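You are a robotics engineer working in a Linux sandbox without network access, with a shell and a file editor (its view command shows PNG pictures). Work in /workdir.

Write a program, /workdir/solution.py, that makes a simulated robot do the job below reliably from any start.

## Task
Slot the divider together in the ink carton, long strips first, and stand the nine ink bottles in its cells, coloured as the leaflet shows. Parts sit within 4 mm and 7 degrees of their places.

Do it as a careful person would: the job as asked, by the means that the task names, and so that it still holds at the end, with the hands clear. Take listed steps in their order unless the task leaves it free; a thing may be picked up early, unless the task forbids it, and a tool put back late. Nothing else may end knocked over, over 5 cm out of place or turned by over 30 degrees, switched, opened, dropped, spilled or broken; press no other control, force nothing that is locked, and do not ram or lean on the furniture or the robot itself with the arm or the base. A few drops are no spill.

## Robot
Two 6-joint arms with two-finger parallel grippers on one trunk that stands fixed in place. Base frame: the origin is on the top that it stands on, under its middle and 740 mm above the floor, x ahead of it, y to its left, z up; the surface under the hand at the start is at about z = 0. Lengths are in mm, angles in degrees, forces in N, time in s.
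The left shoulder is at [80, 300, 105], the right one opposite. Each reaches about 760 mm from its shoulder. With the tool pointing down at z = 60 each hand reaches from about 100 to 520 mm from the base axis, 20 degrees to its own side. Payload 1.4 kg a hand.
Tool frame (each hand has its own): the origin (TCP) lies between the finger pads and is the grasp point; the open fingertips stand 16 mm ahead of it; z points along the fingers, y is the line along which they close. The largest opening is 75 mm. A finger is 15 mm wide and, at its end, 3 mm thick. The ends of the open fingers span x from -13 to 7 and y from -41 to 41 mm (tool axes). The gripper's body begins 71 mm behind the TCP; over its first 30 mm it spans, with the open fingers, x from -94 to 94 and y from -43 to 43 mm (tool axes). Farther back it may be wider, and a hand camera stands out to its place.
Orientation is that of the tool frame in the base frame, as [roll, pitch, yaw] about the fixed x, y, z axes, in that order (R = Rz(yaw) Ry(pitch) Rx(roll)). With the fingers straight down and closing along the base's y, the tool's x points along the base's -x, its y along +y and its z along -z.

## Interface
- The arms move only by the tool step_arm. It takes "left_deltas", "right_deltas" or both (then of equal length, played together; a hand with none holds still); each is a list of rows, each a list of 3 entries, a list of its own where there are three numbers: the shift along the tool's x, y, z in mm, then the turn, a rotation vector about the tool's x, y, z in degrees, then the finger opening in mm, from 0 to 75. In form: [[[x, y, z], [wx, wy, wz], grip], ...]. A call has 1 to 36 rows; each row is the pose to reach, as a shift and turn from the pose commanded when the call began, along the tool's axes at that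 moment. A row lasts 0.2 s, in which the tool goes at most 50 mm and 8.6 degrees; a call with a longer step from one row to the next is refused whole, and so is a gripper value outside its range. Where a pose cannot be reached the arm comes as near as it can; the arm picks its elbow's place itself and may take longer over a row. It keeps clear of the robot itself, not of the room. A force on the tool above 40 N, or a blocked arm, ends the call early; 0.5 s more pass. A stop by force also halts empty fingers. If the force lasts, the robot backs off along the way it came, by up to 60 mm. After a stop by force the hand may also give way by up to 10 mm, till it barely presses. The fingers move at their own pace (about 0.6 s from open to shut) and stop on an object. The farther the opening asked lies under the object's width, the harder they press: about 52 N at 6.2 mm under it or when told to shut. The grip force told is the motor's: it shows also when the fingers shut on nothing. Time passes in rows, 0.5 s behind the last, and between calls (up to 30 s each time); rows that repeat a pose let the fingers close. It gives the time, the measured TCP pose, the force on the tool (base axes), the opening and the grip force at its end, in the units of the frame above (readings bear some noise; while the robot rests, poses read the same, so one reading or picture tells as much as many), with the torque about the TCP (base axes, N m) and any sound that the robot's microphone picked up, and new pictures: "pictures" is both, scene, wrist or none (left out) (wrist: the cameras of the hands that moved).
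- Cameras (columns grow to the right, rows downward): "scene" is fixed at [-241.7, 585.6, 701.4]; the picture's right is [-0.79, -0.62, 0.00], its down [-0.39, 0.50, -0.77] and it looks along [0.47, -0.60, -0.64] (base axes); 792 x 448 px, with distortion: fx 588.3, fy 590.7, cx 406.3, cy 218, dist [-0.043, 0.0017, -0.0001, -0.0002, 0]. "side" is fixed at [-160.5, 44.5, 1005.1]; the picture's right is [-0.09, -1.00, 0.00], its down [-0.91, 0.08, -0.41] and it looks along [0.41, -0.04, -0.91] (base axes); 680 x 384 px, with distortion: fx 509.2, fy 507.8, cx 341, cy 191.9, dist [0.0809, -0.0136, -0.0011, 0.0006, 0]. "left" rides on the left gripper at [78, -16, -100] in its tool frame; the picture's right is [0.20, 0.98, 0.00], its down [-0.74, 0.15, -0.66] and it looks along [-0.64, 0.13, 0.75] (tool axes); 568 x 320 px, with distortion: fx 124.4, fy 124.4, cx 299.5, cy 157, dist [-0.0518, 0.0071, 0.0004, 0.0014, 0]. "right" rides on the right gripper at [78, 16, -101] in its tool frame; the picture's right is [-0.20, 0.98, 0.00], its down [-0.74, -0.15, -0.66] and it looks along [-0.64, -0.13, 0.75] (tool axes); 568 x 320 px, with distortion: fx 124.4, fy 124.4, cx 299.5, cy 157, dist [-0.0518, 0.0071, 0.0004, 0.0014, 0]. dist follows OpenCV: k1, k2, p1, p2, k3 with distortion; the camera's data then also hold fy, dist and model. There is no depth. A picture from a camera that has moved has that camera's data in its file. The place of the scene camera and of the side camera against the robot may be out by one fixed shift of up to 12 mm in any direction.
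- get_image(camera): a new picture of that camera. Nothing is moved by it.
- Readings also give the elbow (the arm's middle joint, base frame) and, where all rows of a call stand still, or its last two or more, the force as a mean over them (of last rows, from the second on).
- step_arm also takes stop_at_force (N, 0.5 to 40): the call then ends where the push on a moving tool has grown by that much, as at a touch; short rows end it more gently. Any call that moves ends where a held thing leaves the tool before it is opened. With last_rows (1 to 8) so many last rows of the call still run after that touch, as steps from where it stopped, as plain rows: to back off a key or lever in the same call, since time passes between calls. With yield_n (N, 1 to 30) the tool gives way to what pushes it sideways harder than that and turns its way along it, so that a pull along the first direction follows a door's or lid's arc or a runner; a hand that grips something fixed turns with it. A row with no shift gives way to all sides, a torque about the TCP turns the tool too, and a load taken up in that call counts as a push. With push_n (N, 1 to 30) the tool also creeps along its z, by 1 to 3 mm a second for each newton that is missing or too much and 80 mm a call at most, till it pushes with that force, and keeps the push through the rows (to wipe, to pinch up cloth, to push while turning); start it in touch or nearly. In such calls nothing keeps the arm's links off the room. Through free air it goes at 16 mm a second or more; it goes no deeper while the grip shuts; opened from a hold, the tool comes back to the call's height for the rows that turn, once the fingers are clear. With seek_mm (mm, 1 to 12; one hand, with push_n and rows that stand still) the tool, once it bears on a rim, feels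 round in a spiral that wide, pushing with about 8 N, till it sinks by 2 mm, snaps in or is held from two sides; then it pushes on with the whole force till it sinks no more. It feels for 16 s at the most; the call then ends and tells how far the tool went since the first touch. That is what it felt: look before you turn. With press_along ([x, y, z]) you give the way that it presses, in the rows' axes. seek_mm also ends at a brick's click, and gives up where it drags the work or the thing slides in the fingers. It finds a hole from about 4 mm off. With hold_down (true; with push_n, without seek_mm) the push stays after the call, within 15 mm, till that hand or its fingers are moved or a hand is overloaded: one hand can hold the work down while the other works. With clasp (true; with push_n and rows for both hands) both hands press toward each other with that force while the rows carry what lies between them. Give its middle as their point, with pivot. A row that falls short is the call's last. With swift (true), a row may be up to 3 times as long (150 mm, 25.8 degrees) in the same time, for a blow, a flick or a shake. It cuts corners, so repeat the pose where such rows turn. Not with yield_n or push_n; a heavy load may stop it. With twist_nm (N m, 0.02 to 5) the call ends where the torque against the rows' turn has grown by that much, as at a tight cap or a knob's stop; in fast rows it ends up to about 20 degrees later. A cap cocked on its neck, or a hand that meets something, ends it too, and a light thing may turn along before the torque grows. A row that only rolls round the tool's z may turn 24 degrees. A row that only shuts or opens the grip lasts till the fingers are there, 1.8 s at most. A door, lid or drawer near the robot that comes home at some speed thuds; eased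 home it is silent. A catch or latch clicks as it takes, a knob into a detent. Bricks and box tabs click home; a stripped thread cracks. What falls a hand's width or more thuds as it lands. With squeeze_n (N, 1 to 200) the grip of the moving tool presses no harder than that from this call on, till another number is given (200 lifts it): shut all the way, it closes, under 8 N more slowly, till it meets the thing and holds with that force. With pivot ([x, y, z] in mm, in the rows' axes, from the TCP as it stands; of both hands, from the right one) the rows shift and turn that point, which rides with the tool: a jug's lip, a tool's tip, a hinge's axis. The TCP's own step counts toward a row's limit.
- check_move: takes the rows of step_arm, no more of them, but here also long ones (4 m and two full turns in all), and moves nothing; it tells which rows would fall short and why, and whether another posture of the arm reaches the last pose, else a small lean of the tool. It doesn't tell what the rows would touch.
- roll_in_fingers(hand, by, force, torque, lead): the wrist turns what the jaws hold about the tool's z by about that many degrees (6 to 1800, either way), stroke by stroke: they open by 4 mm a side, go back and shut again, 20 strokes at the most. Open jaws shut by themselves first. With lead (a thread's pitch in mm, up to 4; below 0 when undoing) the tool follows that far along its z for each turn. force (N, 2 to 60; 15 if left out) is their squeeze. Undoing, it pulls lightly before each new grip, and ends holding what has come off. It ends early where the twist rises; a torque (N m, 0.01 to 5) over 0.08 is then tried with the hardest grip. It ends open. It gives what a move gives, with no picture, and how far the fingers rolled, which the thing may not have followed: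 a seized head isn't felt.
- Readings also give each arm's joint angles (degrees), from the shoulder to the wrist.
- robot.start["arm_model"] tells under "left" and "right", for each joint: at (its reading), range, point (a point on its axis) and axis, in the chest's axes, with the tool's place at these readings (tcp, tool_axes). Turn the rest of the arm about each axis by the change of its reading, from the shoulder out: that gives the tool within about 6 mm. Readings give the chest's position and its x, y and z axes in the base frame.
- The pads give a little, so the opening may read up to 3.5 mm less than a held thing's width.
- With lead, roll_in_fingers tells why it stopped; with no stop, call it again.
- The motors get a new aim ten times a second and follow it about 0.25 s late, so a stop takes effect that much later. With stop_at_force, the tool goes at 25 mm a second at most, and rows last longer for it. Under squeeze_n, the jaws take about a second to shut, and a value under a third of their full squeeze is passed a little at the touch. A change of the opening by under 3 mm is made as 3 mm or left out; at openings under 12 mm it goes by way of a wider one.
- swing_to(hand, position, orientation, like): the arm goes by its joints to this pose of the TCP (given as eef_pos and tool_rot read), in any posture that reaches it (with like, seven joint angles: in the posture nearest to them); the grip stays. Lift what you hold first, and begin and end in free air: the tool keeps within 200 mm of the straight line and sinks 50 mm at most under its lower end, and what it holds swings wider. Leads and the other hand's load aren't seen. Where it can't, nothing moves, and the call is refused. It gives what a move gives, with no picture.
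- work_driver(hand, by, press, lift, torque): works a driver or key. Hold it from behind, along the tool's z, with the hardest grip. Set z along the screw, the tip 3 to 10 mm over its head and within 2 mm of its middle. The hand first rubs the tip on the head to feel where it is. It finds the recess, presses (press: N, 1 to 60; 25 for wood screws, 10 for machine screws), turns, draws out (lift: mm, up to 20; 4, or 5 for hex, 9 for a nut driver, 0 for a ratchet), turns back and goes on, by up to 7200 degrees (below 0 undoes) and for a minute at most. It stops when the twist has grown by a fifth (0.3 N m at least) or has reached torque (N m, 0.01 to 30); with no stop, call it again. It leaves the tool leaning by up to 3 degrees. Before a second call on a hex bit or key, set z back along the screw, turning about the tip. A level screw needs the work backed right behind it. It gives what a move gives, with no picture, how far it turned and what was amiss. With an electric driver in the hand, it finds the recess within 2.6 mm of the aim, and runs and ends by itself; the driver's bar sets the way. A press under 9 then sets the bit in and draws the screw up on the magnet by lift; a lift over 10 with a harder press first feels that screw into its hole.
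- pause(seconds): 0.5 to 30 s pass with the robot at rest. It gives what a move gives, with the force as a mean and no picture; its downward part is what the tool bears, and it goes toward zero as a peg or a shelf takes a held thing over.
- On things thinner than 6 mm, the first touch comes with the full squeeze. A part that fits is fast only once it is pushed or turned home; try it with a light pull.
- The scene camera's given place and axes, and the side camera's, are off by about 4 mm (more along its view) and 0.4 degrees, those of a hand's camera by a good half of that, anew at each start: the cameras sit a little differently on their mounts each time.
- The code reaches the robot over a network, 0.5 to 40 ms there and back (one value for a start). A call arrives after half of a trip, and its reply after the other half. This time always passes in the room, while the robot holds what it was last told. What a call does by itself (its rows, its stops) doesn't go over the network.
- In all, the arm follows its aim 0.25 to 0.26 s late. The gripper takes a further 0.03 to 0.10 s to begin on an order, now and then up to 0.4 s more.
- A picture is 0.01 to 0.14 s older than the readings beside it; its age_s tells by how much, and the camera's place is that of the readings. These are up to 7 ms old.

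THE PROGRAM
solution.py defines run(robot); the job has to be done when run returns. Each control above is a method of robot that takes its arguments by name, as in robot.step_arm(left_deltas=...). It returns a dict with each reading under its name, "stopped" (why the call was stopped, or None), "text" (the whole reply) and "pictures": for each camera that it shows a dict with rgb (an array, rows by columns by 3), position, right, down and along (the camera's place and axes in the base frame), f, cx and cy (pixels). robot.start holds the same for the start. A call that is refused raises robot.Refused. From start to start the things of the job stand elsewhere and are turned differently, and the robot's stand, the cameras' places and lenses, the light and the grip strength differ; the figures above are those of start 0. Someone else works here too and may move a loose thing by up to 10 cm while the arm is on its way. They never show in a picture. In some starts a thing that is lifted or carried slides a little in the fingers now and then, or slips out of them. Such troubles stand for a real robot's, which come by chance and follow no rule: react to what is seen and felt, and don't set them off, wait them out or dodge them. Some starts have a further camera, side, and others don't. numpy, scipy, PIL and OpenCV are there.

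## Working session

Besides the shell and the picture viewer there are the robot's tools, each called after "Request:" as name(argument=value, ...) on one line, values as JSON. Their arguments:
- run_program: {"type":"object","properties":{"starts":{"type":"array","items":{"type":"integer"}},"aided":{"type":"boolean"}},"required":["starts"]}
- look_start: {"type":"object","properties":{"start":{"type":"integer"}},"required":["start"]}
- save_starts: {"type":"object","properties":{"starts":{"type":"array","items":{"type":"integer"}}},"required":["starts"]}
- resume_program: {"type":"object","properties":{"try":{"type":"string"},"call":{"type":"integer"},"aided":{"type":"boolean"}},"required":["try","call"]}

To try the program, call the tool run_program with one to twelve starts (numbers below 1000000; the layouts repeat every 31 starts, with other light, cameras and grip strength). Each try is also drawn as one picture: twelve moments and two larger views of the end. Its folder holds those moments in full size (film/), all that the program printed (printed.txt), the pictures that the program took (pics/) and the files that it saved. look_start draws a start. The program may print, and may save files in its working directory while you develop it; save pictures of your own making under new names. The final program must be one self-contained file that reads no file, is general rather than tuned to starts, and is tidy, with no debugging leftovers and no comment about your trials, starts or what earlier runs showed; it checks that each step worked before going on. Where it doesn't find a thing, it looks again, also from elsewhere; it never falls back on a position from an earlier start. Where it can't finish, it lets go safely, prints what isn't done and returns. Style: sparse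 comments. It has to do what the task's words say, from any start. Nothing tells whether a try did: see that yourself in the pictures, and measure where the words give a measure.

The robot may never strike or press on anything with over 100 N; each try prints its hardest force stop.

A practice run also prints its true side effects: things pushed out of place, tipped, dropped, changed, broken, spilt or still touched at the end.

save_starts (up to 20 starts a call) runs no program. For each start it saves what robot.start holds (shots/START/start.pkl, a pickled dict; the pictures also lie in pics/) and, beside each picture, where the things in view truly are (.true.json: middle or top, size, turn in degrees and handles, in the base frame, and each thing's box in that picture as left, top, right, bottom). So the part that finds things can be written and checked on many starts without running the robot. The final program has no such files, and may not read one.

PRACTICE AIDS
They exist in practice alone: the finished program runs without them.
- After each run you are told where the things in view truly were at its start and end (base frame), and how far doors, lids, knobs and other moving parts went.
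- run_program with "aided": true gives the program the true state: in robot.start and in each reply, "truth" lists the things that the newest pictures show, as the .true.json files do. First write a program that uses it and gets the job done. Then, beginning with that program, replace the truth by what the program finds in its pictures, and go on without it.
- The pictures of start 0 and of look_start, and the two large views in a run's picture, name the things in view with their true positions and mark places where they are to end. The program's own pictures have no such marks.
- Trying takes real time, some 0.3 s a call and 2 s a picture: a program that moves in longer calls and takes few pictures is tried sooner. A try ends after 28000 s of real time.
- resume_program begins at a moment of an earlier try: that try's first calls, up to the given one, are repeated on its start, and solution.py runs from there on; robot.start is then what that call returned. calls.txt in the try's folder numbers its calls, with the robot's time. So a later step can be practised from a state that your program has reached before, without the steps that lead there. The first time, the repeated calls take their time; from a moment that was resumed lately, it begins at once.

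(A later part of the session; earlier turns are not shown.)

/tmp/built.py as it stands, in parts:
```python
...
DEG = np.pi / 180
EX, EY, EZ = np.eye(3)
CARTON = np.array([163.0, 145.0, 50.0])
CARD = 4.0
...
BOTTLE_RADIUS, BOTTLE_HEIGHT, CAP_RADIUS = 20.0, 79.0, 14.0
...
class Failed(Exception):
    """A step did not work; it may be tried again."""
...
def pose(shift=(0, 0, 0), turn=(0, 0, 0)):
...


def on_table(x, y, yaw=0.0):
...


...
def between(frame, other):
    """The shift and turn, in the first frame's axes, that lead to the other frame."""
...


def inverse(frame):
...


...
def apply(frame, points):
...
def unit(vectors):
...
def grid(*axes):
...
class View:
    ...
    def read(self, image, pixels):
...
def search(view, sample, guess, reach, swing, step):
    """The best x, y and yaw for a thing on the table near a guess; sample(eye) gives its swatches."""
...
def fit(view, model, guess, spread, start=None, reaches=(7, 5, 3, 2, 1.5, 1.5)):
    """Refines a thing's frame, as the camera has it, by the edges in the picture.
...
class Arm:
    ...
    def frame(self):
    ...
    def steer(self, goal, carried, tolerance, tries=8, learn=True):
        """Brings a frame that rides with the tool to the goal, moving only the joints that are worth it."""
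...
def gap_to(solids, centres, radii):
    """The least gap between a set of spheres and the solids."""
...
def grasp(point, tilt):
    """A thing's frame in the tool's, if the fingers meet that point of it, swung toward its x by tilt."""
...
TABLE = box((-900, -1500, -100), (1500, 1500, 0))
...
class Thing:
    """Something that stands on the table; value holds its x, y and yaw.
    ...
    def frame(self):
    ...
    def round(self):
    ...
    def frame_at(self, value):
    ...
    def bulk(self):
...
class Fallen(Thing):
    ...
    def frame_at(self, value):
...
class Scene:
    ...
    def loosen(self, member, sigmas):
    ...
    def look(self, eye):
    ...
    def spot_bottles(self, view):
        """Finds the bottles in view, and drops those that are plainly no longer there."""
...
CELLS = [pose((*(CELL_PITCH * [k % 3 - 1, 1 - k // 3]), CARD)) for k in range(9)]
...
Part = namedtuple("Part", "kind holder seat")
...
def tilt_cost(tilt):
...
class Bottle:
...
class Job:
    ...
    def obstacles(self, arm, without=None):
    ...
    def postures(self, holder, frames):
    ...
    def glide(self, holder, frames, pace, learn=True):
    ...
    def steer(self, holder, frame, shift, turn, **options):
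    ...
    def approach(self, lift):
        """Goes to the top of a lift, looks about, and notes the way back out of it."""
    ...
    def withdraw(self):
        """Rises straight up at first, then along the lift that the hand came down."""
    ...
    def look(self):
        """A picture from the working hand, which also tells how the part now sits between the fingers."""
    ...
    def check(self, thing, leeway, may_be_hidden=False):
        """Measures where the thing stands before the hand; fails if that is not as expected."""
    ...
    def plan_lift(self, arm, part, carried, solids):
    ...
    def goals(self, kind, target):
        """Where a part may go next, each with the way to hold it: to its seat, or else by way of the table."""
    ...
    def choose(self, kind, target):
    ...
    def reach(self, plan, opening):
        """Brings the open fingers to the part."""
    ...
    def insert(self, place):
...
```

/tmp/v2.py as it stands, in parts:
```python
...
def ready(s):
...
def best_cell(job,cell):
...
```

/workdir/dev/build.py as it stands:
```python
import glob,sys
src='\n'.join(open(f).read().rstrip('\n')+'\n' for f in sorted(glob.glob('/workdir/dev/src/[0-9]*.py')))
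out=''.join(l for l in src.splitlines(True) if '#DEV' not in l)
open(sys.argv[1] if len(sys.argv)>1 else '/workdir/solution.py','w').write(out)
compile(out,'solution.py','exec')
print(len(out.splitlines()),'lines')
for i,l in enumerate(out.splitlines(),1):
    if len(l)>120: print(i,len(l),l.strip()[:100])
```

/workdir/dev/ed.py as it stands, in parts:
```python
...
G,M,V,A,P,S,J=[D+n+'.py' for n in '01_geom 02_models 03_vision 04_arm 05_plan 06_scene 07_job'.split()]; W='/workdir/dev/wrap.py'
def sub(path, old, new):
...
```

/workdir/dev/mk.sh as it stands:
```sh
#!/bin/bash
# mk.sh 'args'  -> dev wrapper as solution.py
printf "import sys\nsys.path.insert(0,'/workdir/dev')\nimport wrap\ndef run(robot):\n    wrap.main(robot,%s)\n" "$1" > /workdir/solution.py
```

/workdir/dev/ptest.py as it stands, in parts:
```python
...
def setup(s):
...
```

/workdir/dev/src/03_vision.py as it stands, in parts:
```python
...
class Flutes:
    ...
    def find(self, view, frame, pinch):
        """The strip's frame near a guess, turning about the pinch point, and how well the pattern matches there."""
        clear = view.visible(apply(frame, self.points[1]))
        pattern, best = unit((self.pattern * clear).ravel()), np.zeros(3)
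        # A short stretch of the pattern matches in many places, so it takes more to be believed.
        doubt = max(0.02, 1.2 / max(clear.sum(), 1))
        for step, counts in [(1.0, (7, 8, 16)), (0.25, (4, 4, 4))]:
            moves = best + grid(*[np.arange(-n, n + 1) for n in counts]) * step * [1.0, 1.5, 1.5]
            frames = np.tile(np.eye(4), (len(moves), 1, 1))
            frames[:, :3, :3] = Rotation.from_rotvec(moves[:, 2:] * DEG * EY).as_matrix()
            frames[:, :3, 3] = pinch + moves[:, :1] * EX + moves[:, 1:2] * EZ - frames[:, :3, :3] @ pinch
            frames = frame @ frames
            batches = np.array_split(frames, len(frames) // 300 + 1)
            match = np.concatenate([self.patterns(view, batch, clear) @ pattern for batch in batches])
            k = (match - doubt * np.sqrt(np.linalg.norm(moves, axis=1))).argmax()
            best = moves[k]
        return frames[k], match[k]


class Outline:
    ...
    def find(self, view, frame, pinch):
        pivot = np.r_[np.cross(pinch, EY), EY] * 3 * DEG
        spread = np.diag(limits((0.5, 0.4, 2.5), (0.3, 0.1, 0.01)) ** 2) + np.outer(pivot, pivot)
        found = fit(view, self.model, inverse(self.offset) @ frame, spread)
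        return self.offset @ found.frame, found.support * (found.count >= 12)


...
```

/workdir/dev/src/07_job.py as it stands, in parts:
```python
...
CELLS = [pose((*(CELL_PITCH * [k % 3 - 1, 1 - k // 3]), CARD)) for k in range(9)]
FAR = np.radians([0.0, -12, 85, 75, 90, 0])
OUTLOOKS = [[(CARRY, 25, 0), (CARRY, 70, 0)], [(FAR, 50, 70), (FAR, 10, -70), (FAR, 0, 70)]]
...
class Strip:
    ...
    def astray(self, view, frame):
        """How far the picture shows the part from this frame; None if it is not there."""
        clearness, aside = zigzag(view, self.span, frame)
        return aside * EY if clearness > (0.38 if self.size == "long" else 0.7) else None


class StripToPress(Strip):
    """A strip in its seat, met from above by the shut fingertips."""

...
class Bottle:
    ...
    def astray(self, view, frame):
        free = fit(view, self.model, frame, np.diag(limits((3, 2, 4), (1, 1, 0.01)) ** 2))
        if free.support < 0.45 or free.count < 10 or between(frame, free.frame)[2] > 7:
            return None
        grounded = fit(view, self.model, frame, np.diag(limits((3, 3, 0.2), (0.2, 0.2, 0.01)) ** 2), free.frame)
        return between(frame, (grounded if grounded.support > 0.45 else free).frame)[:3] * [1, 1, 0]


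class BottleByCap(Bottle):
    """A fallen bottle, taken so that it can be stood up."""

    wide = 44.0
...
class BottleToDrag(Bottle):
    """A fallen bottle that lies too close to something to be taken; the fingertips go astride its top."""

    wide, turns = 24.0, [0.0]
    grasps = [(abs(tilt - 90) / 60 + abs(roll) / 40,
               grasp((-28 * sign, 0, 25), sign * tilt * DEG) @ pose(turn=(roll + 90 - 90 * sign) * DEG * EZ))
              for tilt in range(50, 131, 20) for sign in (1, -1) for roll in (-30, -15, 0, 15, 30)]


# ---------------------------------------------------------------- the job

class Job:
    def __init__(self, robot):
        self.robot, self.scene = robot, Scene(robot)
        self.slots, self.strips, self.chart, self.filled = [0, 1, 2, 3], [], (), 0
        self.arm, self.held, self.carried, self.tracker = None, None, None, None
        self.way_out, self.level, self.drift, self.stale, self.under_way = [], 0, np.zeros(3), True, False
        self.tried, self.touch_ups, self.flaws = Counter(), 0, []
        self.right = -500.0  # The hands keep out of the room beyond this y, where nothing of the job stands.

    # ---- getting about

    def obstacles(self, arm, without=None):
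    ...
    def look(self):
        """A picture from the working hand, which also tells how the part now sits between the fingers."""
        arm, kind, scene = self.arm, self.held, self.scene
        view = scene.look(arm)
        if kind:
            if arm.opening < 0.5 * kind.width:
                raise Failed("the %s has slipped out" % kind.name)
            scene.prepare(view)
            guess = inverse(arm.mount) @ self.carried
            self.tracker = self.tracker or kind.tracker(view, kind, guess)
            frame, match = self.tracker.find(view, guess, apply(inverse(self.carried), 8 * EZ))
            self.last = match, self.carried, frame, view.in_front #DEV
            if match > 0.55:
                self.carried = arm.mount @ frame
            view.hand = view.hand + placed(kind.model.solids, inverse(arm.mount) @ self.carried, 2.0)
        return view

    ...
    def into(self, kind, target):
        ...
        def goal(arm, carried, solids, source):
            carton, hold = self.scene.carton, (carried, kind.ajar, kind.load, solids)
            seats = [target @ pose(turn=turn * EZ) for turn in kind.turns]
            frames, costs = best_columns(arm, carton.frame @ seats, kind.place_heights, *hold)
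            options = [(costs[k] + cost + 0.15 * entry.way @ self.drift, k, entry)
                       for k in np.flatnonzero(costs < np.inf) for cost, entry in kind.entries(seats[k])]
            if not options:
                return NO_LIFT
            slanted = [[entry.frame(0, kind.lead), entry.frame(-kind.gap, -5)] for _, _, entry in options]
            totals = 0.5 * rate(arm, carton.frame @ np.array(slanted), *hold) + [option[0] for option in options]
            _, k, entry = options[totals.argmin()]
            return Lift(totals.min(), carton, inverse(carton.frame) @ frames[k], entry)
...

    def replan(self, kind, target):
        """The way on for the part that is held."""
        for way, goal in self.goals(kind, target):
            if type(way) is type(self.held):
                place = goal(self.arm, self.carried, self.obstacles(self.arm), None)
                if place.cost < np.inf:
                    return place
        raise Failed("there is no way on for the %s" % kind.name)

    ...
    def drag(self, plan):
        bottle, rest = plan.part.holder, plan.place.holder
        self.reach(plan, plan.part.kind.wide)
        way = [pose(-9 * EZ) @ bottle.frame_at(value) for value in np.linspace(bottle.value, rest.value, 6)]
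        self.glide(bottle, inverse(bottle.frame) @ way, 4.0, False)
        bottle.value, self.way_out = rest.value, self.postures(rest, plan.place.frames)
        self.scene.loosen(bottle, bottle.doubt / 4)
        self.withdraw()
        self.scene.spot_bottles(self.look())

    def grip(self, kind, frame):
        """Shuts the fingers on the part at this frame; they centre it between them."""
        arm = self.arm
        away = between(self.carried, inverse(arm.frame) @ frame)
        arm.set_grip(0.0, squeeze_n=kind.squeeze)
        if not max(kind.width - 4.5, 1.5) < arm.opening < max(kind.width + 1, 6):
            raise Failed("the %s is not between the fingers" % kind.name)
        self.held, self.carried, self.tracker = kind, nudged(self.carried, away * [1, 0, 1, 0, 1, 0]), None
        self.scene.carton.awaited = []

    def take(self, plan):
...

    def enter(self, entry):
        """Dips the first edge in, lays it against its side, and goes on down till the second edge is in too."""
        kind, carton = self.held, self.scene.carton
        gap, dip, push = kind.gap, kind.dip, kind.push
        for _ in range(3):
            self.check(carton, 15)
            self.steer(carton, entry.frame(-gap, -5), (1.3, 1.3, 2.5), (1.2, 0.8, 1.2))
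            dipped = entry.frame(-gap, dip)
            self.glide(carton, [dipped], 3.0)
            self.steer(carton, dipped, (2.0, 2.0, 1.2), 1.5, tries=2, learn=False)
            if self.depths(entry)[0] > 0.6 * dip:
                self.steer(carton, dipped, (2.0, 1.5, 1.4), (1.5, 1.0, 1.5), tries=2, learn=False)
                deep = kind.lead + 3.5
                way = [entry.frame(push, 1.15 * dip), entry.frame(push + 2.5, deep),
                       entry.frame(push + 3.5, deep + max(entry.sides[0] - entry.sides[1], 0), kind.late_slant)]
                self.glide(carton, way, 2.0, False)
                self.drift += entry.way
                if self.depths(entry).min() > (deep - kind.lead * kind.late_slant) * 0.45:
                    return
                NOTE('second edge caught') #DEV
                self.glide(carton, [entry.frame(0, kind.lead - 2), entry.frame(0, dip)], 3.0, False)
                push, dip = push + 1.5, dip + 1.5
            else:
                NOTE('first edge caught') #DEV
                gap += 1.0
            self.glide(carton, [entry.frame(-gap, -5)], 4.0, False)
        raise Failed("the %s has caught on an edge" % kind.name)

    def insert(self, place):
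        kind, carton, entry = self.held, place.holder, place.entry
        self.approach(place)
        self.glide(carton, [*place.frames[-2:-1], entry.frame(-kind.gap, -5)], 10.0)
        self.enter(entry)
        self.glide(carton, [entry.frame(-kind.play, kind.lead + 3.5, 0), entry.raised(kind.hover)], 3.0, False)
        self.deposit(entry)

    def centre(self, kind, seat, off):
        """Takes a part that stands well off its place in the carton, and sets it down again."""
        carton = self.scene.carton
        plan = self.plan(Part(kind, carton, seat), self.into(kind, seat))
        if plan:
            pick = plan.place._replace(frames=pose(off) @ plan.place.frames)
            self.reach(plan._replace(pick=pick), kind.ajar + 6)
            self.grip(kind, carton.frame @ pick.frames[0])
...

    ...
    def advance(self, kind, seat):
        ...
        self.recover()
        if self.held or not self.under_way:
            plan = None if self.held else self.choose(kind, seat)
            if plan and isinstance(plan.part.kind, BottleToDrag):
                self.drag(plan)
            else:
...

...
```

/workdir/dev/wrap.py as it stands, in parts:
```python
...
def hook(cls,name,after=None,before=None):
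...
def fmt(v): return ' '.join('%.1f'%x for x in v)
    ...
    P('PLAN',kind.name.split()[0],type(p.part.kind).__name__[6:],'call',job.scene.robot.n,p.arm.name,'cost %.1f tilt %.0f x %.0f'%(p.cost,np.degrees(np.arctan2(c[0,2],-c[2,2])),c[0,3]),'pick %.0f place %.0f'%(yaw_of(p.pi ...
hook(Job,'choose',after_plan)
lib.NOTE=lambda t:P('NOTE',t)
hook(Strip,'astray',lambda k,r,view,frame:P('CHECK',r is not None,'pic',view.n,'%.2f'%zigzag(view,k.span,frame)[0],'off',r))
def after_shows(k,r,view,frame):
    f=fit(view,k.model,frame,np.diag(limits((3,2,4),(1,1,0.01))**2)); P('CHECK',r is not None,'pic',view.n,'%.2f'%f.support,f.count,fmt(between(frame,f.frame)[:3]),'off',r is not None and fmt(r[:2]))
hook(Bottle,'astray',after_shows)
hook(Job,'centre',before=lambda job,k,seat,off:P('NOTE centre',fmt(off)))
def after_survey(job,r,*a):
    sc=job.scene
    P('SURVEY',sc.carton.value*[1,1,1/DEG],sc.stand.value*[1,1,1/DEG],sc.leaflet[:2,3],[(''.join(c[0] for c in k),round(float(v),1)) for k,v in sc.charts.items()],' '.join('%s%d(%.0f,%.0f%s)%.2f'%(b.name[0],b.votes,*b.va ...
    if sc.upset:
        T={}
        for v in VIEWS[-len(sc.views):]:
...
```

```bash
cat /tmp/a.txt /tmp/b.txt; cd /workdir/dev; cat ed.py; grep -n "DEV" src/*.py | cut -c1-150
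```

```text
0 [249.  81.] r 289 [0.9 0.8 0.8 0.8 0.8] 42s
1 [290.  -3.] r 376 [0.8 0.8 0.9 0.9 0.9] 41s
2 [ 372. -244.] r 317 [1. 1. 1. 1. 1.] 36s
3 [ 399. -240.] r 344 [1.  0.9 0.9 1.  1.1] 33s
4 [ 357. -236.] r 304 [0.9 0.9 0.9 0.9 0.9] 35s
5 [ 423. -256.] r 366 [1.  1.  1.1 1.2 1.3] 32s
6 [320. 184.] r 285 [1.  1.  1.  0.9 0.9] 40s
7 [ 229. -291.] r 169 [inf inf 4.7 3.6 2.5] 33s
8 [ 367. -256.] r 310 [0.9 0.9 0.9 0.9 0.9] 36s
9 [258.  50.] r 319 [0.8 0.8 0.8 0.8 0.8] 42s
10 [ 316. -272.] r 258 [1.1 1.  1.  1.  1. ] 38s
11 [246.  55.] r 308 [0.9 0.9 0.9 0.9 0.9] 46s
12 [ 364. -232.] r 312 [0.9 1.  1.  1.  1. ] 36s
13 [ 408. -355.] r 352 [1.  1.  1.  1.1 1.2] 32s
14 [244. -81.] r 286 [0.9 0.9 0.9 0.9 0.9] 40s
16 [ 365. -235.] r 312 [0.9 0.9 0.9 0.9 0.9] 36s
17 [ 336. -235.] r 284 [1. 1. 1. 1. 1.] 36s
18 [ 214. -162.] r 207 [2.8 2.2 1.7 1.5 1.3] 38s
19 [ 363. -237.] r 309 [0.9 0.9 0.9 0.9 0.9] 34s
20 [199. 170.] r 190 [8.2 3.6 2.5 1.7 1.1] 37s
21 [ 398. -243.] r 343 [0.9 0.9 0.9 1.  1.1] 33s
22 [318. 159.] r 294 [0.8 0.8 0.8 0.8 0.8] 40s
23 [221. -38.] r 308 [0.9 0.9 0.9 0.9 0.9] 44s
24 [ 295. -219.] r 249 [1.4 1.2 1.  1.  1. ] 36s
25 [ 418. -231.] r 365 [1.  1.  1.1 1.2 1.4] 34s
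26 [ 396. -313.] r 336 [0.7 0.7 0.7 0.7 0.8] 36s
27 [ 284. -248.] r 230 [1.5 1.4 1.2 1.1 0.9] 41s
28 [ 414. -388.] r 365 [0.7 0.7 0.7 0.8 0.9] 35s
29 [250.  51.] r 313 [0.8 0.8 0.8 0.8 0.8] 41s
30 [250.  -7.] r 349 [0.8 0.8 0.8 0.8 0.8] 41s
D='/workdir/dev/src/'
G,M,V,A,P,S,J=[D+n+'.py' for n in '01_geom 02_models 03_vision 04_arm 05_plan 06_scene 07_job'.split()]; W='/workdir/dev/wrap.py'
def sub(path, old, new):
    s=open(path).read()
    assert s.count(old)==1, (path, old, s.count(old))
    open(path,'w').write(s.replace(old,new))
src/04_arm.py:158:        self.log = (path[0], path[-1], way, moved, len(aims), learn) #DEV
src/06_scene.py:126:            self.reply = reply #DEV
src/06_scene.py:184:            self.last = found, surprise #DEV
src/06_scene.py:262:        self.last_options = [(o, merit(o)) for o in options] #DEV
src/07_job.py:286:            self.last = match, self.carried, frame, view.in_front #DEV
src/07_job.py:309:        self.out = moved #DEV
src/07_job.py:523:                NOTE('second edge caught') #DEV
src/07_job.py:527:                NOTE('first edge caught') #DEV
src/07_job.py:672:                NOTE(trouble) #DEV
```

```bash
cd /workdir/dev; cat /tmp/a.txt | tail -1; cat > /tmp/v4.py <<'E'
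import glob,re,numpy as np,collections
R=collections.defaultdict(list)
for d in sorted(glob.glob('/workdir/runs/02[6-9]*')+glob.glob('/workdir/runs/03[0-2]*')):
    try: L=open(d+'/trace.txt').read().split('\n')
    except: continue
    kind=None
    for l in L:
        if 'PLAN' in l: kind=('strip' if l.split()[2] in('long','short') else 'bottle' if l.split()[3]=='call' else 'other')+('A' if 'ASIDE' in l else ''); k=0
        m=re.search(r'pic (\d+) held (\S+)',l)
        if m and kind:
            k+=1
            if k<=4: R[kind,k].append((float(m[2]),d.split('/')[-1],int(m[1])))
for key in sorted(R):
    v=sorted(R[key]); print(key,len(v),np.percentile([x[0] for x in v],[1,5,25,50]).round(2),[x for x in v[:5] if x[0]<0.66])
E
python /tmp/v4.py
```

```text
15 [261.  26.] r 340 [0.9 0.9 0.8 0.8 0.8] 40s
('bottle', 1) 375 [0.66 0.74 0.83 0.9 ] [(0.6, '032_start242', 71), (0.65, '029_start224', 75), (0.65, '029_start227', 80), (0.65, '031_start228', 165)]
('bottle', 2) 346 [0.74 0.78 0.86 0.92] [(0.64, '030_start235', 178)]
('bottle', 3) 345 [0.69 0.74 0.85 0.91] [(0.64, '032_start246', 125), (0.65, '030_start235', 179)]
('bottle', 4) 345 [0.64 0.7  0.82 0.89] [(0.58, '032_start246', 177), (0.59, '030_start232', 177), (0.61, '030_start228', 173), (0.64, '031_start233', 226), (0.65, '030_start234', 209)]
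('bottleA', 1) 11 [0.08 0.38 0.81 0.91] [(0.0, '026_start219', 183)]
('bottleA', 2) 11 [0.06 0.32 0.82 0.93] [(0.0, '026_start219', 184), (0.65, '026_start220', 179)]
('otherA', 1) 21 [0.   0.   0.   0.64] [(0.0, '029_start214', 135), (0.0, '029_start224', 225), (0.0, '030_start214', 124), (0.0, '030_start221', 102), (0.0, '030_start231', 177)]
('otherA', 2) 20 [0.   0.   0.   0.36] [(0.0, '029_start214', 136), (0.0, '029_start224', 226), (0.0, '030_start214', 125), (0.0, '030_start221', 103), (0.0, '030_start231', 178)]
('strip', 1) 167 [1. 1. 1. 1.] []
('strip', 2) 167 [0.85 0.91 0.95 0.96] []
('strip', 3) 167 [0.91 0.92 0.95 0.96] []
('strip', 4) 167 [0.92 0.93 0.95 0.97] []
```

```bash
cd /workdir/dev; cat > /tmp/v5.py <<'E'
import sys; sys.path.insert(0,'/tmp')
from v2 import *
job=ready(28); sc=job.scene; sc.things=[sc.carton]; sc.leaflet=None; arm=sc.arms[1]; sc.arms=[arm]
for r in (90,100,110,120,130,140,450,480,510,540,570,600):
    row=[]
    for a,yaw in ((0,0),(-30,45),(40,90),(60,200)):
        p=arm.points[0,:2]+r*np.array([np.cos(a*DEG),np.sin(a*DEG)]); F=on_table(*p,yaw*DEG)@pose(-CELLS[0][:3,3]*[1,1,0])
        sc.carton.value=np.r_[F[:2,3],yaw*DEG]; row.append(best_cell(job,CELLS[0])[0][0])
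    print(r,np.round(row,1),flush=True)
E
PYTHONPATH=.:$PYTHONPATH python /tmp/v5.py
```

```text
90 [inf inf inf inf]
100 [ inf 12.7  7.1  9.1]
110 [4.5 4.  4.1 6.5]
120 [3.7 2.5 2.8 3.7]
130 [2.5 2.2 2.  2.1]
140 [1.7 1.7 1.6 1.7]
450 [0.8 1.2 1.1 1. ]
480 [1.1 1.4 1.3 1.3]
510 [1.2 1.5 1.5 1.4]
540 [1.5 1.8 1.7 1.7]
570 [2.1 2.4 2.3 2.3]
600 [2.3 2.6 2.5 2.6]
```

```bash
cd /workdir/dev; cp -r src src_bak10; cat > /tmp/ed1.py <<'E'
from ed import *
# wider slide search
sub(V,'''        found = fit(view, self.model, inverse(self.offset) @ frame, spread)
        return self.offset @ found.frame, found.support * (found.count >= 12)
''','''        guess = inverse(self.offset) @ frame
        found = fit(view, self.model, guess, spread)
        if found.support < 0.75:
            starts = [guess @ pose(pinch, turn * DEG * EY) @ pose(-pinch - slide * EZ)
                      for slide in (0, 7, 14) for turn in (0, -11, 11) if slide or turn]
            other = max((fit(view, self.model, start, spread) for start in starts), key=lambda each: each.count)
            if other.support > 0.7 and other.count > max(25, 1.3 * found.count):
                found = other
        return self.offset @ found.frame, found.support * (found.count >= 12)
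''')
sub(V,'''pattern, best = unit((self.pattern * clear).ravel()), np.zeros(3)''','''pattern, best = unit((self.pattern * clear).ravel()), np.array([0, -4.5, 0])''')
# loose holds
sub(J,'''        return aside * EY if clearness > (0.38 if self.size == "long" else 0.7) else None
''','''        return aside * EY if clearness > (0.38 if self.size == "long" else 0.7) else None

    def firm(self, pinch):
        return True
''')
sub(J,'''        return between(frame, (grounded if grounded.support > 0.45 else free).frame)[:3] * [1, 1, 0]
''','''        return between(frame, (grounded if grounded.support > 0.45 else free).frame)[:3] * [1, 1, 0]

    def firm(self, pinch):
        """A bottle that is pinched at the very top of its cap swings at any touch."""
        return pinch[2] < BOTTLE_HEIGHT - 1.5 and abs(pinch[0]) < 8
''')
sub(J,'''              for tilt in range(50, 131, 20) for sign in (1, -1) for roll in (-30, -15, 0, 15, 30)]
''','''              for tilt in range(50, 131, 20) for sign in (1, -1) for roll in (-30, -15, 0, 15, 30)]

    def dragged(self, frame):
        return pose(-9 * EZ) @ frame


class Wall:
    """A wall of the carton, by which the carton is drawn along the table; the fingertips go astride it."""

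    name, wide, load, turns, pick_heights = "carton", 16.0, None, [0.0], [0, 22, 40, 66, 85]
    grasps = [(tilt_cost(tilt), grasp((0, 0, -3), tilt * DEG) @ pose(turn=turn * EZ))
              for tilt in (-12, 0, 12, 25) for turn in (0, np.pi)]

    def dragged(self, frame):
        return frame @ pose((self.wide - CARD) / 2 * EY)
''')
sub(J,'''FAR = np.radians(''','''WALLS = [pose(turn=k * 90 * DEG * EZ) @ pose((0, (CARTON[1 - k % 2] - CARD) / 2, CARTON[2])) for k in range(4)]
FAR = np.radians(''')
sub(J,'''        self.tried, self.touch_ups, self.flaws = Counter(), 0, []
''','''        self.firm, self.balked, self.tried, self.touch_ups, self.shifts, self.flaws = True, False, Counter(), 0, 0, []
''')
sub(J,'''                self.carried = arm.mount @ frame
''','''                self.carried = arm.mount @ frame
            self.firm = match > 0.55 and kind.firm(apply(inverse(self.carried), 8 * EZ))
''')
sub(J,'''            carton, hold = self.scene.carton, (carried, kind.ajar, kind.load, solids)
''','''            carton = self.scene.carton
            hold = carried, kind.ajar, kind.load, solids + carton.bulk() * (source is carton)
''')
sub(J,'''    def replan(self, kind, target):
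        """The way on for the part that is held."""
        for way, goal in self.goals(kind, target):
''','''    def make_room(self):
        """A plan to draw the carton away from an arm's foot, if empty cells lie too near that to be reached."""
        def room(thing):
            cells = (thing.frame @ CELLS[self.filled:])[:, :2, 3]
            return min(np.linalg.norm(cells - arm.points[0, :2], axis=1).min() for arm in self.scene.arms)

        def goal(arm, carried, solids, source):
            return self.plan_lift(arm, Part(Wall(), rest, wall), carried, solids + rest.bulk())

        carton, options = self.scene.carton, []
        if room(carton) > 118 or len(self.strips) in (1, 2) or self.shifts > 2:
            return None
        others = [solid for solid in self.obstacles(self.scene.arms[0], carton) if solid is not TABLE]
        points = grid(*[np.linspace(-0.5, 0.5, 17) * side for side in CARTON[:2]], [15])
        for wall, length in itertools.product(WALLS, range(12, 37, 4)):
            rest = Thing(carton.name, carton.model, carton.value + length * (carton.frame @ wall)[:3, 1])
            rest.contents = carton.contents
            if room(rest) > room(carton) + 8 and gap_to(others, apply(rest.frame, points), 0.0) > 0:
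                options.append((0.2 * length - min(room(rest), 134), wall, rest))
        for _, wall, rest in sorted(options, key=lambda option: option[0]):
            plan = self.plan(Part(Wall(), carton, wall), goal)
            if plan:
                self.shifts += 1
                return plan
        return None

    def replan(self, kind, target):
        """The way on for the part that is held; if it hangs loose, by way of the table."""
        for way, goal in self.goals(kind, target)[::1 if self.firm else -1]:
''')
sub(J,'''        bottle, rest = plan.part.holder, plan.place.holder
        self.reach(plan, plan.part.kind.wide)
        way = [pose(-9 * EZ) @ bottle.frame_at(value) for value in np.linspace(bottle.value, rest.value, 6)]
        self.glide(bottle, inverse(bottle.frame) @ way, 4.0, False)
        bottle.value, self.way_out = rest.value, self.postures(rest, plan.place.frames)
        self.scene.loosen(bottle, bottle.doubt / 4)
        self.withdraw()
        self.scene.spot_bottles(self.look())
''','''        (kind, thing, seat), rest = plan.part, plan.place.holder
        shift = rest.value - thing.value
        self.reach(plan, kind.wide)
        rest.value = thing.value + shift
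        way = [kind.dragged(thing.frame_at(value) @ seat) for value in np.linspace(thing.value, rest.value, 6)]
        self.glide(thing, inverse(thing.frame) @ way, 4.0, False)
        thing.value, self.way_out = rest.value, self.postures(rest, plan.place.frames)
        self.scene.loosen(thing, thing.doubt / 4)
        self.withdraw()
        self.scene.spot_bottles(self.check(self.scene.carton, np.inf, True))
''')
sub(J,'''        self.scene.carton.awaited = []
''','''        self.scene.carton.awaited, self.balked = [], False
''')
sub(J,'''    def enter(self, entry):
''','''    def check_hold(self):
        if not (self.firm or self.balked):
            self.balked = True
            raise Failed("the %s has slid between the fingers" % self.held.name)

    def enter(self, entry):
''')
sub(J,'''            self.check(carton, 15)
            self.steer(carton, entry.frame(-gap, -5),''','''            self.check(carton, 15)
            self.check_hold()
            self.steer(carton, entry.frame(-gap, -5),''')
sub(J,'''        raise Failed("the %s has caught on an edge" % kind.name)
''','''        self.firm = False
        raise Failed("the %s has caught on an edge" % kind.name)
''')
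sub(J,'''        self.approach(place)
        self.glide(carton, [*place.frames[-2:-1]''','''        self.approach(place)
        self.check_hold()
        self.glide(carton, [*place.frames[-2:-1]''')
sub(J,'''            plan = None if self.held else self.choose(kind, seat)
            if plan and isinstance(plan.part.kind, BottleToDrag):
''','''            plan = None if self.held else self.make_room() or self.choose(kind, seat)
            if plan and isinstance(plan.part.kind, (BottleToDrag, Wall)):
''')
sub(W,'''hook(Job,'choose',after_plan)
''','''hook(Job,'choose',after_plan)
hook(Job,'make_room',lambda job,p:p and P('NOTE make room',p.arm.name,'cost %.1f'%p.cost,fmt(job.scene.carton.value),'->',fmt(p.place.holder.value)))
_replan=Job.replan
def replan(job,*a):
    r=_replan(job,*a); P('NOTE replan firm',job.firm,'to',r.holder.name,fmt(r.holder.value)); return r
Job.replan=replan
_firm=Bottle.firm
def firm(k,pinch):
    if CFG.get('loose',0)>0 and type(k) is Bottle and CFG['rng'].random()<0.15: CFG['loose']-=1; P('NOTE forced loose'); return False
    return _firm(k,pinch)
Bottle.firm=firm
''')
E
PYTHONPATH=.:$PYTHONPATH python /tmp/ed1.py && PYTHONPATH=.:$PYTHONPATH python /tmp/v1.py; cat > /tmp/v6.py <<'E'
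import sys; sys.path.insert(0,'/tmp')
from v2 import *
for s,d in ((7,0),(7,-9),(7,-30),(20,0),(20,-20),(18,0),(18,-40)):
  for full in (0,1):
    job=ready(s) if full else setup(s); sc=job.scene; t0=time.time(); sc.carton.value[0]+=d
    p=job.make_room()
    print(s,d,full,sc.carton.value[:2],p and (p.arm.name,round(p.cost,1),p.place.holder.value[:2]-sc.carton.value[:2]),'%.1fs'%(time.time()-t0))
E
PYTHONPATH=.:$PYTHONPATH python /tmp/v6.py
```

```text
[111.44 162.64   0.  ] 0.9376066105425879
1.0 51
[[-0.99  0.   -0.17 15.82]
 [ 0.    1.    0.   -0.26]
 [ 0.17  0.   -0.99 73.73]
 [ 0.    0.    0.    1.  ]]
tcp in bottle [ 2.88 -0.01 75.35]
179 0.98 [-0.21  0.13 -0.06 -0.    0.13  0.  ]
184 0.84 [ -1.33   0.65 -14.    -0.1    0.73   0.  ]
186 0.96 [ 0.82  0.44 -1.28  0.07 -0.53 -0.  ]
191 0.95 [-15.71  -0.59   2.33   0.11  11.07   0.  ]
193 0.96 [-1.27 -0.11  0.55  0.01  1.03 -0.  ]
201 0.91 [-1.91 -0.04 -0.03  0.01  1.42 -0.  ]
208 0.84 [-12.22  -0.7    2.03   0.03   8.65   0.  ]
214 0.82 [-0.44 -0.17  0.16 -0.09  0.45 -0.  ]
7 0 0 [ 229. -291.] ('right', np.float64(2.5), array([18.54,  7.49])) 0.2s
7 0 1 [ 229. -291.] ('right', np.float64(2.5), array([18.54,  7.49])) 0.2s
7 -9 0 [ 220. -291.] ('right', np.float64(2.5), array([29.67, 11.99])) 0.2s
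7 -9 1 [ 220. -291.] ('right', np.float64(2.5), array([29.67, 11.99])) 0.2s
7 -30 0 [ 199. -291.] ('right', np.float64(2.4), array([33.38, 13.49])) 0.2s
7 -30 1 [ 199. -291.] ('right', np.float64(2.4), array([33.38, 13.49])) 0.2s
20 0 0 [199. 170.] None 0.0s
20 0 1 [199. 170.] None 0.0s
20 -20 0 [179. 170.] ('left', np.float64(2.3), array([31.3 , -6.65])) 0.2s
20 -20 1 [179. 170.] ('left', np.float64(2.3), array([31.3 , -6.65])) 0.2s
18 0 0 [ 214. -162.] None 0.0s
18 0 1 [ 214. -162.] None 0.0s
18 -40 0 [ 174. -162.] ('right', np.float64(2.4), array([ 5.4 , 23.38])) 0.2s
18 -40 1 [ 174. -162.] ('right', np.float64(2.4), array([ 5.4 , 23.38])) 0.2s
```

View /tmp/m.png

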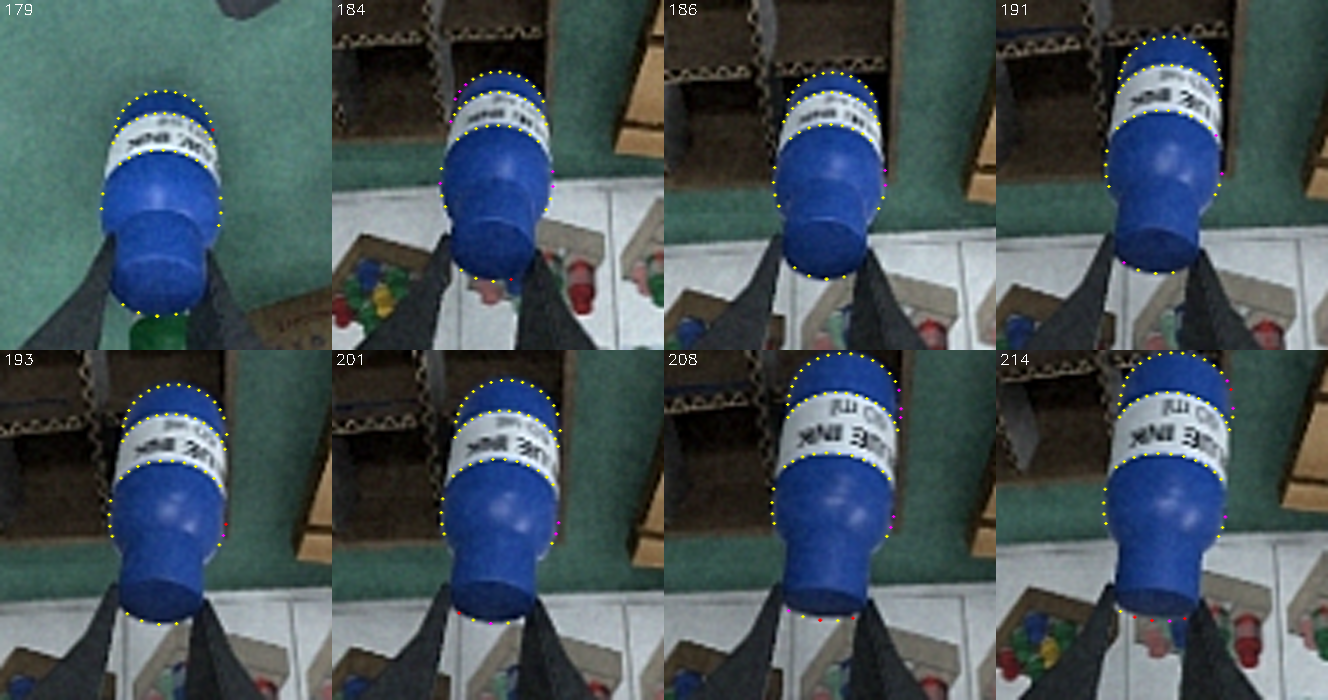

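```bash
cd /workdir/dev; python build.py; ./mk.sh "loose=1"
```

```text
2084 lines
```

Request:
run_program(starts=[254,255,286,268,266,317], aided=true)

```text
start 254: the program ran to its end; ended at 696 s after 487 calls; force stops 0; side effects: none; picture: runs/034_start254/film.png
truly, at the start (base frame, mm): ink carton middle [320.0, 184.0, 25.0], turned -92.0 degrees; long divider strip middle [276.0, 376.0, 33.0], turned -99.0 degrees; short divider strip middle [363.0, 363.0, 33.0], turned -99.0 degrees; long divider strip middle [320.0, 369.0, 33.0], turned -99.0 degrees; short divider strip middle [406.0, 356.0, 33.0], turned -99.0 degrees; red ink bottle middle [182.0, 256.0, 40.0], turned 111.0 degrees; green ink bottle middle [188.0, 116.0, 40.0], turned 40.0 degrees; blue ink bottle middle [275.0, -45.0, 40.0], turned 140.0 degrees; green ink bottle middle [374.0, 20.0, 40.0], turned 95.0 degrees; yellow ink bottle middle [424.0, -46.0, 40.0], turned 3.0 degrees; green ink bottle middle [81.0, -90.0, 40.0], turned 24.0 degrees; blue ink bottle middle [116.0, 160.0, 40.0], turned 123.0 degrees; green ink bottle middle [378.0, -106.0, 40.0], turned -171.0 degrees; red ink bottle middle [306.0, -209.0, 40.0], turned -172.0 degrees; strip stand middle [341.0, 366.0, 11.0], turned -99.0 degrees; ink carton leaflet middle [546.0, 206.0, 133.0], turned -90.0 degrees
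truly, at the end (base frame, mm): ink carton middle [304.0, 189.0, 25.0], turned -88.0 degrees; long divider strip middle [326.0, 190.0, 25.0], turned 93.0 degrees; short divider strip middle [304.0, 163.0, 25.0], turned -178.0 degrees; long divider strip middle [280.0, 188.0, 25.0], turned 92.0 degrees; short divider strip middle [302.0, 216.0, 25.0], turned -178.0 degrees; red ink bottle middle [255.0, 240.0, 43.0], turned 85.0 degrees; green ink bottle middle [257.0, 186.0, 43.0], turned 43.0 degrees; blue ink bottle middle [349.0, 245.0, 43.0], turned -170.0 degrees; green ink bottle middle [304.0, 136.0, 43.0], turned 112.0 degrees; yellow ink bottle middle [303.0, 189.0, 43.0], turned 36.0 degrees; green ink bottle middle [348.0, 190.0, 43.0], turned 132.0 degrees; blue ink bottle middle [260.0, 133.0, 43.0], turned 126.0 degrees; green ink bottle middle [300.0, 243.0, 43.0], turned -125.0 degrees; red ink bottle middle [352.0, 137.0, 43.0], turned -124.0 degrees; strip stand middle [342.0, 366.0, 11.0], turned -99.0 degrees; red plug middle [303.0, 502.0, 7.0], turned -90.0 degrees
Done: the divider is built and the nine bottles stand in their cells.
worst long 2: 1.5 mm 0 deg | short 2: 1.2 mm 0 deg | bottle 9: 3.1 mm 0 deg
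real time 761 s, 166 pictures

start 255: the program ran to its end; ended at 747 s after 557 calls; force stops 0; side effects: none; picture: runs/034_start255/film.png
truly, at the start (base frame, mm): ink carton middle [229.0, -291.0, 25.0], turned 22.0 degrees; long divider strip middle [204.0, -93.0, 33.0], turned -66.0 degrees; short divider strip middle [285.0, -57.0, 33.0], turned -66.0 degrees; long divider strip middle [244.0, -75.0, 33.0], turned -66.0 degrees; short divider strip middle [325.0, -39.0, 33.0], turned -66.0 degrees; red ink bottle middle [353.0, -457.0, 40.0], turned 37.0 degrees; green ink bottle middle [287.0, -460.0, 40.0], turned -177.0 degrees; blue ink bottle middle [255.0, -536.0, 40.0], turned -68.0 degrees; green ink bottle middle [462.0, -408.0, 40.0], turned 71.0 degrees; yellow ink bottle middle [502.0, -577.0, 40.0], turned 42.0 degrees; green ink bottle middle [73.0, -450.0, 40.0], turned -157.0 degrees; blue ink bottle middle [431.0, -240.0, 40.0], turned 135.0 degrees; green ink bottle middle [373.0, -323.0, 40.0], turned -112.0 degrees; red ink bottle middle [286.0, -679.0, 40.0], turned -130.0 degrees; blue plug middle [354.0, 288.0, 7.0], turned -90.0 degrees; blue plug middle [354.0, 202.0, 7.0], turned -90.0 degrees
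truly, at the end (base frame, mm): ink carton middle [232.0, -269.0, 25.0], turned 19.0 degrees; long divider strip middle [239.0, -291.0, 25.0], turned -162.0 degrees; short divider strip middle [207.0, -277.0, 25.0], turned 109.0 degrees; long divider strip middle [224.0, -247.0, 25.0], turned -160.0 degrees; short divider strip middle [256.0, -261.0, 25.0], turned 109.0 degrees; red ink bottle middle [267.0, -207.0, 43.0], turned 87.0 degrees; green ink bottle middle [182.0, -286.0, 43.0], turned -157.0 degrees; blue ink bottle middle [168.0, -242.0, 43.0], turned -18.0 degrees; green ink bottle middle [247.0, -313.0, 43.0], turned 60.0 degrees; yellow ink bottle middle [231.0, -269.0, 43.0], turned 34.0 degrees; green ink bottle middle [284.0, -252.0, 43.0], turned -47.0 degrees; blue ink bottle middle [296.0, -298.0, 43.0], turned 140.0 degrees; green ink bottle middle [217.0, -225.0, 43.0], turned -92.0 degrees; red ink bottle middle [197.0, -331.0, 43.0], turned -108.0 degrees; blue lead middle [241.0, 245.0, 3.0]; blue plug middle [354.0, 288.0, 7.0], turned -90.0 degrees
Done: the divider is built and the nine bottles stand in their cells.
worst long 2: 0.7 mm 0 deg | short 2: 1.2 mm 0 deg | bottle 9: 2.4 mm 0 deg
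real time 817 s, 188 pictures

start 286: the program ran to its end; ended at 527 s after 217 calls; force stops 0; side effects: none; picture: runs/034_start286/film.png
truly, at the start (base frame, mm): ink carton middle [229.0, -291.0, 25.0], turned 22.0 degrees; long divider strip middle [204.0, -93.0, 33.0], turned -66.0 degrees; short divider strip middle [285.0, -57.0, 33.0], turned -66.0 degrees; long divider strip middle [244.0, -75.0, 33.0], turned -66.0 degrees; short divider strip middle [325.0, -39.0, 33.0], turned -66.0 degrees; red ink bottle middle [353.0, -457.0, 40.0], turned 37.0 degrees; green ink bottle middle [287.0, -460.0, 40.0], turned -177.0 degrees; blue ink bottle middle [255.0, -536.0, 40.0], turned -68.0 degrees; green ink bottle middle [462.0, -408.0, 40.0], turned 71.0 degrees; yellow ink bottle middle [502.0, -577.0, 40.0], turned 42.0 degrees; green ink bottle middle [73.0, -450.0, 40.0], turned -157.0 degrees; blue ink bottle middle [431.0, -240.0, 40.0], turned 135.0 degrees; green ink bottle middle [373.0, -323.0, 40.0], turned -112.0 degrees; red ink bottle middle [286.0, -679.0, 40.0], turned -130.0 degrees; blue plug middle [354.0, 288.0, 7.0], turned -90.0 degrees; blue plug middle [354.0, 202.0, 7.0], turned -90.0 degrees
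truly, at the end (base frame, mm): ink carton middle [224.0, -290.0, 25.0], turned 18.0 degrees; long divider strip middle [230.0, -312.0, 25.0], turned -162.0 degrees; short divider strip middle [198.0, -298.0, 25.0], turned 108.0 degrees; long divider strip middle [216.0, -267.0, 25.0], turned -162.0 degrees; short divider strip middle [248.0, -281.0, 25.0], turned 108.0 degrees; red ink bottle middle [353.0, -457.0, 40.0], turned 37.0 degrees; green ink bottle middle [287.0, -460.0, 40.0], turned -177.0 degrees; blue ink bottle middle [255.0, -536.0, 40.0], turned -68.0 degrees; green ink bottle middle [462.0, -408.0, 40.0], turned 71.0 degrees; yellow ink bottle middle [502.0, -577.0, 40.0], turned 42.0 degrees; green ink bottle middle [73.0, -450.0, 40.0], turned -157.0 degrees; blue ink bottle middle [402.0, 394.0, 40.0], turned -89.0 degrees; green ink bottle middle [373.0, -323.0, 40.0], turned -112.0 degrees; red ink bottle middle [286.0, -679.0, 40.0], turned -130.0 degrees; blue lead middle [241.0, 245.0, 3.0]; blue plug middle [354.0, 202.0, 7.0], turned -90.0 degrees
Not done: 0 of the 4 strips and 9 of the 9 bottles are not in place (no clear way for the left arm; there is no way on for the blue bottle).
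worst long 2: 1.3 mm 0 deg | short 2: 1.5 mm 0 deg | bottle 9: 638.9 mm 0 deg
real time 662 s, 73 pictures

start 268: the program ran to its end; ended at 672 s after 463 calls; force stops 0; side effects: none; picture: runs/034_start268/film.png
truly, at the start (base frame, mm): ink carton middle [199.0, 170.0, 25.0], turned 168.0 degrees; long divider strip middle [165.0, 409.0, 33.0], turned -126.0 degrees; short divider strip middle [237.0, 357.0, 33.0], turned -126.0 degrees; long divider strip middle [201.0, 383.0, 33.0], turned -126.0 degrees; short divider strip middle [272.0, 332.0, 33.0], turned -126.0 degrees; red ink bottle middle [210.0, -93.0, 40.0], turned -139.0 degrees; green ink bottle middle [57.0, -98.0, 40.0], turned -18.0 degrees; blue ink bottle middle [299.0, -138.0, 40.0], turned 112.0 degrees; green ink bottle middle [343.0, 79.0, 40.0], turned 4.0 degrees; yellow ink bottle middle [466.0, -179.0, 40.0], turned -141.0 degrees; green ink bottle middle [170.0, -22.0, 40.0], turned -102.0 degrees; blue ink bottle middle [399.0, 280.0, 40.0], turned 125.0 degrees; green ink bottle middle [397.0, -18.0, 40.0], turned -168.0 degrees; red ink bottle middle [253.0, -272.0, 40.0], turned -101.0 degrees; ink carton leaflet middle [559.0, 161.0, 133.0], turned -86.0 degrees; strip stand middle [219.0, 370.0, 11.0], turned -126.0 degrees
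truly, at the end (base frame, mm): ink carton middle [199.0, 180.0, 25.0], turned 168.0 degrees; long divider strip middle [194.0, 157.0, 25.0], turned 168.0 degrees; short divider strip middle [173.0, 186.0, 25.0], turned 77.0 degrees; long divider strip middle [204.0, 202.0, 25.0], turned 168.0 degrees; short divider strip middle [225.0, 174.0, 25.0], turned 78.0 degrees; red ink bottle middle [259.0, 215.0, 43.0], turned -77.0 degrees; green ink bottle middle [189.0, 135.0, 43.0], turned 0.0 degrees; blue ink bottle middle [243.0, 124.0, 43.0], turned 143.0 degrees; green ink bottle middle [209.0, 226.0, 43.0], turned 49.0 degrees; yellow ink bottle middle [197.0, 181.0, 43.0], turned -79.0 degrees; green ink bottle middle [146.0, 191.0, 43.0], turned -113.0 degrees; blue ink bottle middle [158.0, 237.0, 43.0], turned 113.0 degrees; green ink bottle middle [250.0, 169.0, 43.0], turned -151.0 degrees; red ink bottle middle [138.0, 144.0, 43.0], turned -7.0 degrees; strip stand middle [219.0, 370.0, 11.0], turned -126.0 degrees; red plug middle [303.0, 502.0, 7.0], turned -90.0 degrees
Done: the divider is built and the nine bottles stand in their cells.
worst long 2: 1.0 mm 0 deg | short 2: 0.5 mm 0 deg | bottle 9: 2.3 mm 0 deg
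real time 740 s, 160 pictures

start 266: the program ran to its end; ended at 767 s after 559 calls; force stops 0; side effects: none; picture: runs/034_start266/film.png
truly, at the start (base frame, mm): ink carton middle [214.0, -162.0, 25.0], turned -103.0 degrees; long divider strip middle [219.0, 64.0, 33.0], turned -84.0 degrees; short divider strip middle [307.0, 72.0, 33.0], turned -84.0 degrees; long divider strip middle [263.0, 68.0, 33.0], turned -84.0 degrees; short divider strip middle [351.0, 77.0, 33.0], turned -84.0 degrees; red ink bottle middle [359.0, -453.0, 40.0], turned -16.0 degrees; green ink bottle middle [165.0, -27.0, 40.0], turned 83.0 degrees; blue ink bottle middle [47.0, -101.0, 40.0], turned -61.0 degrees; green ink bottle middle [380.0, -89.0, 40.0], turned -82.0 degrees; yellow ink bottle middle [495.0, -394.0, 40.0], turned -89.0 degrees; green ink bottle middle [157.0, -318.0, 40.0], turned 1.0 degrees; blue ink bottle middle [82.0, 65.0, 40.0], turned -95.0 degrees; green ink bottle middle [287.0, -306.0, 40.0], turned 19.0 degrees; red ink bottle middle [186.0, -459.0, 40.0], turned 120.0 degrees; red plug middle [303.0, 288.0, 7.0], turned -90.0 degrees; blue plug middle [304.0, 352.0, 7.0], turned -90.0 degrees
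truly, at the end (base frame, mm): ink carton middle [208.0, -158.0, 25.0], turned -101.0 degrees; long divider strip middle [231.0, -163.0, 25.0], turned -101.0 degrees; short divider strip middle [203.0, -183.0, 25.0], turned 168.0 degrees; long divider strip middle [185.0, -153.0, 25.0], turned -100.0 degrees; short divider strip middle [213.0, -132.0, 25.0], turned 169.0 degrees; red ink bottle middle [242.0, -219.0, 43.0], turned 18.0 degrees; green ink bottle middle [163.0, -151.0, 43.0], turned 102.0 degrees; blue ink bottle middle [151.0, -200.0, 43.0], turned -85.0 degrees; green ink bottle middle [220.0, -104.0, 43.0], turned -80.0 degrees; yellow ink bottle middle [208.0, -158.0, 43.0], turned -56.0 degrees; green ink bottle middle [253.0, -167.0, 43.0], turned 80.0 degrees; blue ink bottle middle [266.0, -114.0, 43.0], turned 164.0 degrees; green ink bottle middle [198.0, -210.0, 43.0], turned 38.0 degrees; red ink bottle middle [172.0, -98.0, 43.0], turned -117.0 degrees; blue lead middle [191.0, 395.0, 3.0]; blue plug middle [304.0, 352.0, 7.0], turned -90.0 degrees
Done: the divider is built and the nine bottles stand in their cells.
worst long 2: 0.5 mm 0 deg | short 2: 1.0 mm 0 deg | bottle 9: 2.8 mm 0 deg
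real time 871 s, 190 pictures

start 317: the program ran to its end; ended at 867 s after 636 calls; force stops 0; side effects: none; picture: runs/034_start317/film.png
truly, at the start (base frame, mm): ink carton middle [229.0, -291.0, 25.0], turned 22.0 degrees; long divider strip middle [204.0, -93.0, 33.0], turned -66.0 degrees; short divider strip middle [285.0, -57.0, 33.0], turned -66.0 degrees; long divider strip middle [244.0, -75.0, 33.0], turned -66.0 degrees; short divider strip middle [325.0, -39.0, 33.0], turned -66.0 degrees; red ink bottle middle [353.0, -457.0, 40.0], turned 37.0 degrees; green ink bottle middle [287.0, -460.0, 40.0], turned -177.0 degrees; blue ink bottle middle [255.0, -536.0, 40.0], turned -68.0 degrees; green ink bottle middle [462.0, -408.0, 40.0], turned 71.0 degrees; yellow ink bottle middle [502.0, -577.0, 40.0], turned 42.0 degrees; green ink bottle middle [73.0, -450.0, 40.0], turned -157.0 degrees; blue ink bottle middle [431.0, -240.0, 40.0], turned 135.0 degrees; green ink bottle middle [373.0, -323.0, 40.0], turned -112.0 degrees; red ink bottle middle [286.0, -679.0, 40.0], turned -130.0 degrees; blue plug middle [354.0, 288.0, 7.0], turned -90.0 degrees; blue plug middle [354.0, 202.0, 7.0], turned -90.0 degrees
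truly, at the end (base frame, mm): ink carton middle [240.0, -278.0, 25.0], turned 20.0 degrees; long divider strip middle [247.0, -299.0, 25.0], turned -160.0 degrees; short divider strip middle [214.0, -287.0, 25.0], turned 109.0 degrees; long divider strip middle [231.0, -256.0, 25.0], turned -160.0 degrees; short divider strip middle [264.0, -269.0, 25.0], turned 110.0 degrees; red ink bottle middle [273.0, -217.0, 43.0], turned 88.0 degrees; green ink bottle middle [190.0, -296.0, 43.0], turned -171.0 degrees; blue ink bottle middle [174.0, -253.0, 43.0], turned -17.0 degrees; green ink bottle middle [256.0, -323.0, 43.0], turned 62.0 degrees; yellow ink bottle middle [240.0, -277.0, 43.0], turned 35.0 degrees; green ink bottle middle [290.0, -259.0, 43.0], turned -46.0 degrees; blue ink bottle middle [306.0, -303.0, 43.0], turned 143.0 degrees; green ink bottle middle [222.0, -235.0, 43.0], turned -75.0 degrees; red ink bottle middle [206.0, -342.0, 43.0], turned -107.0 degrees; blue lead middle [241.0, 245.0, 3.0]; blue plug middle [354.0, 288.0, 7.0], turned -90.0 degrees
Done: the divider is built and the nine bottles stand in their cells.
worst long 2: 1.5 mm 0 deg | short 2: 1.1 mm 0 deg | bottle 9: 2.3 mm 0 deg
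real time 930 s, 220 pictures
```

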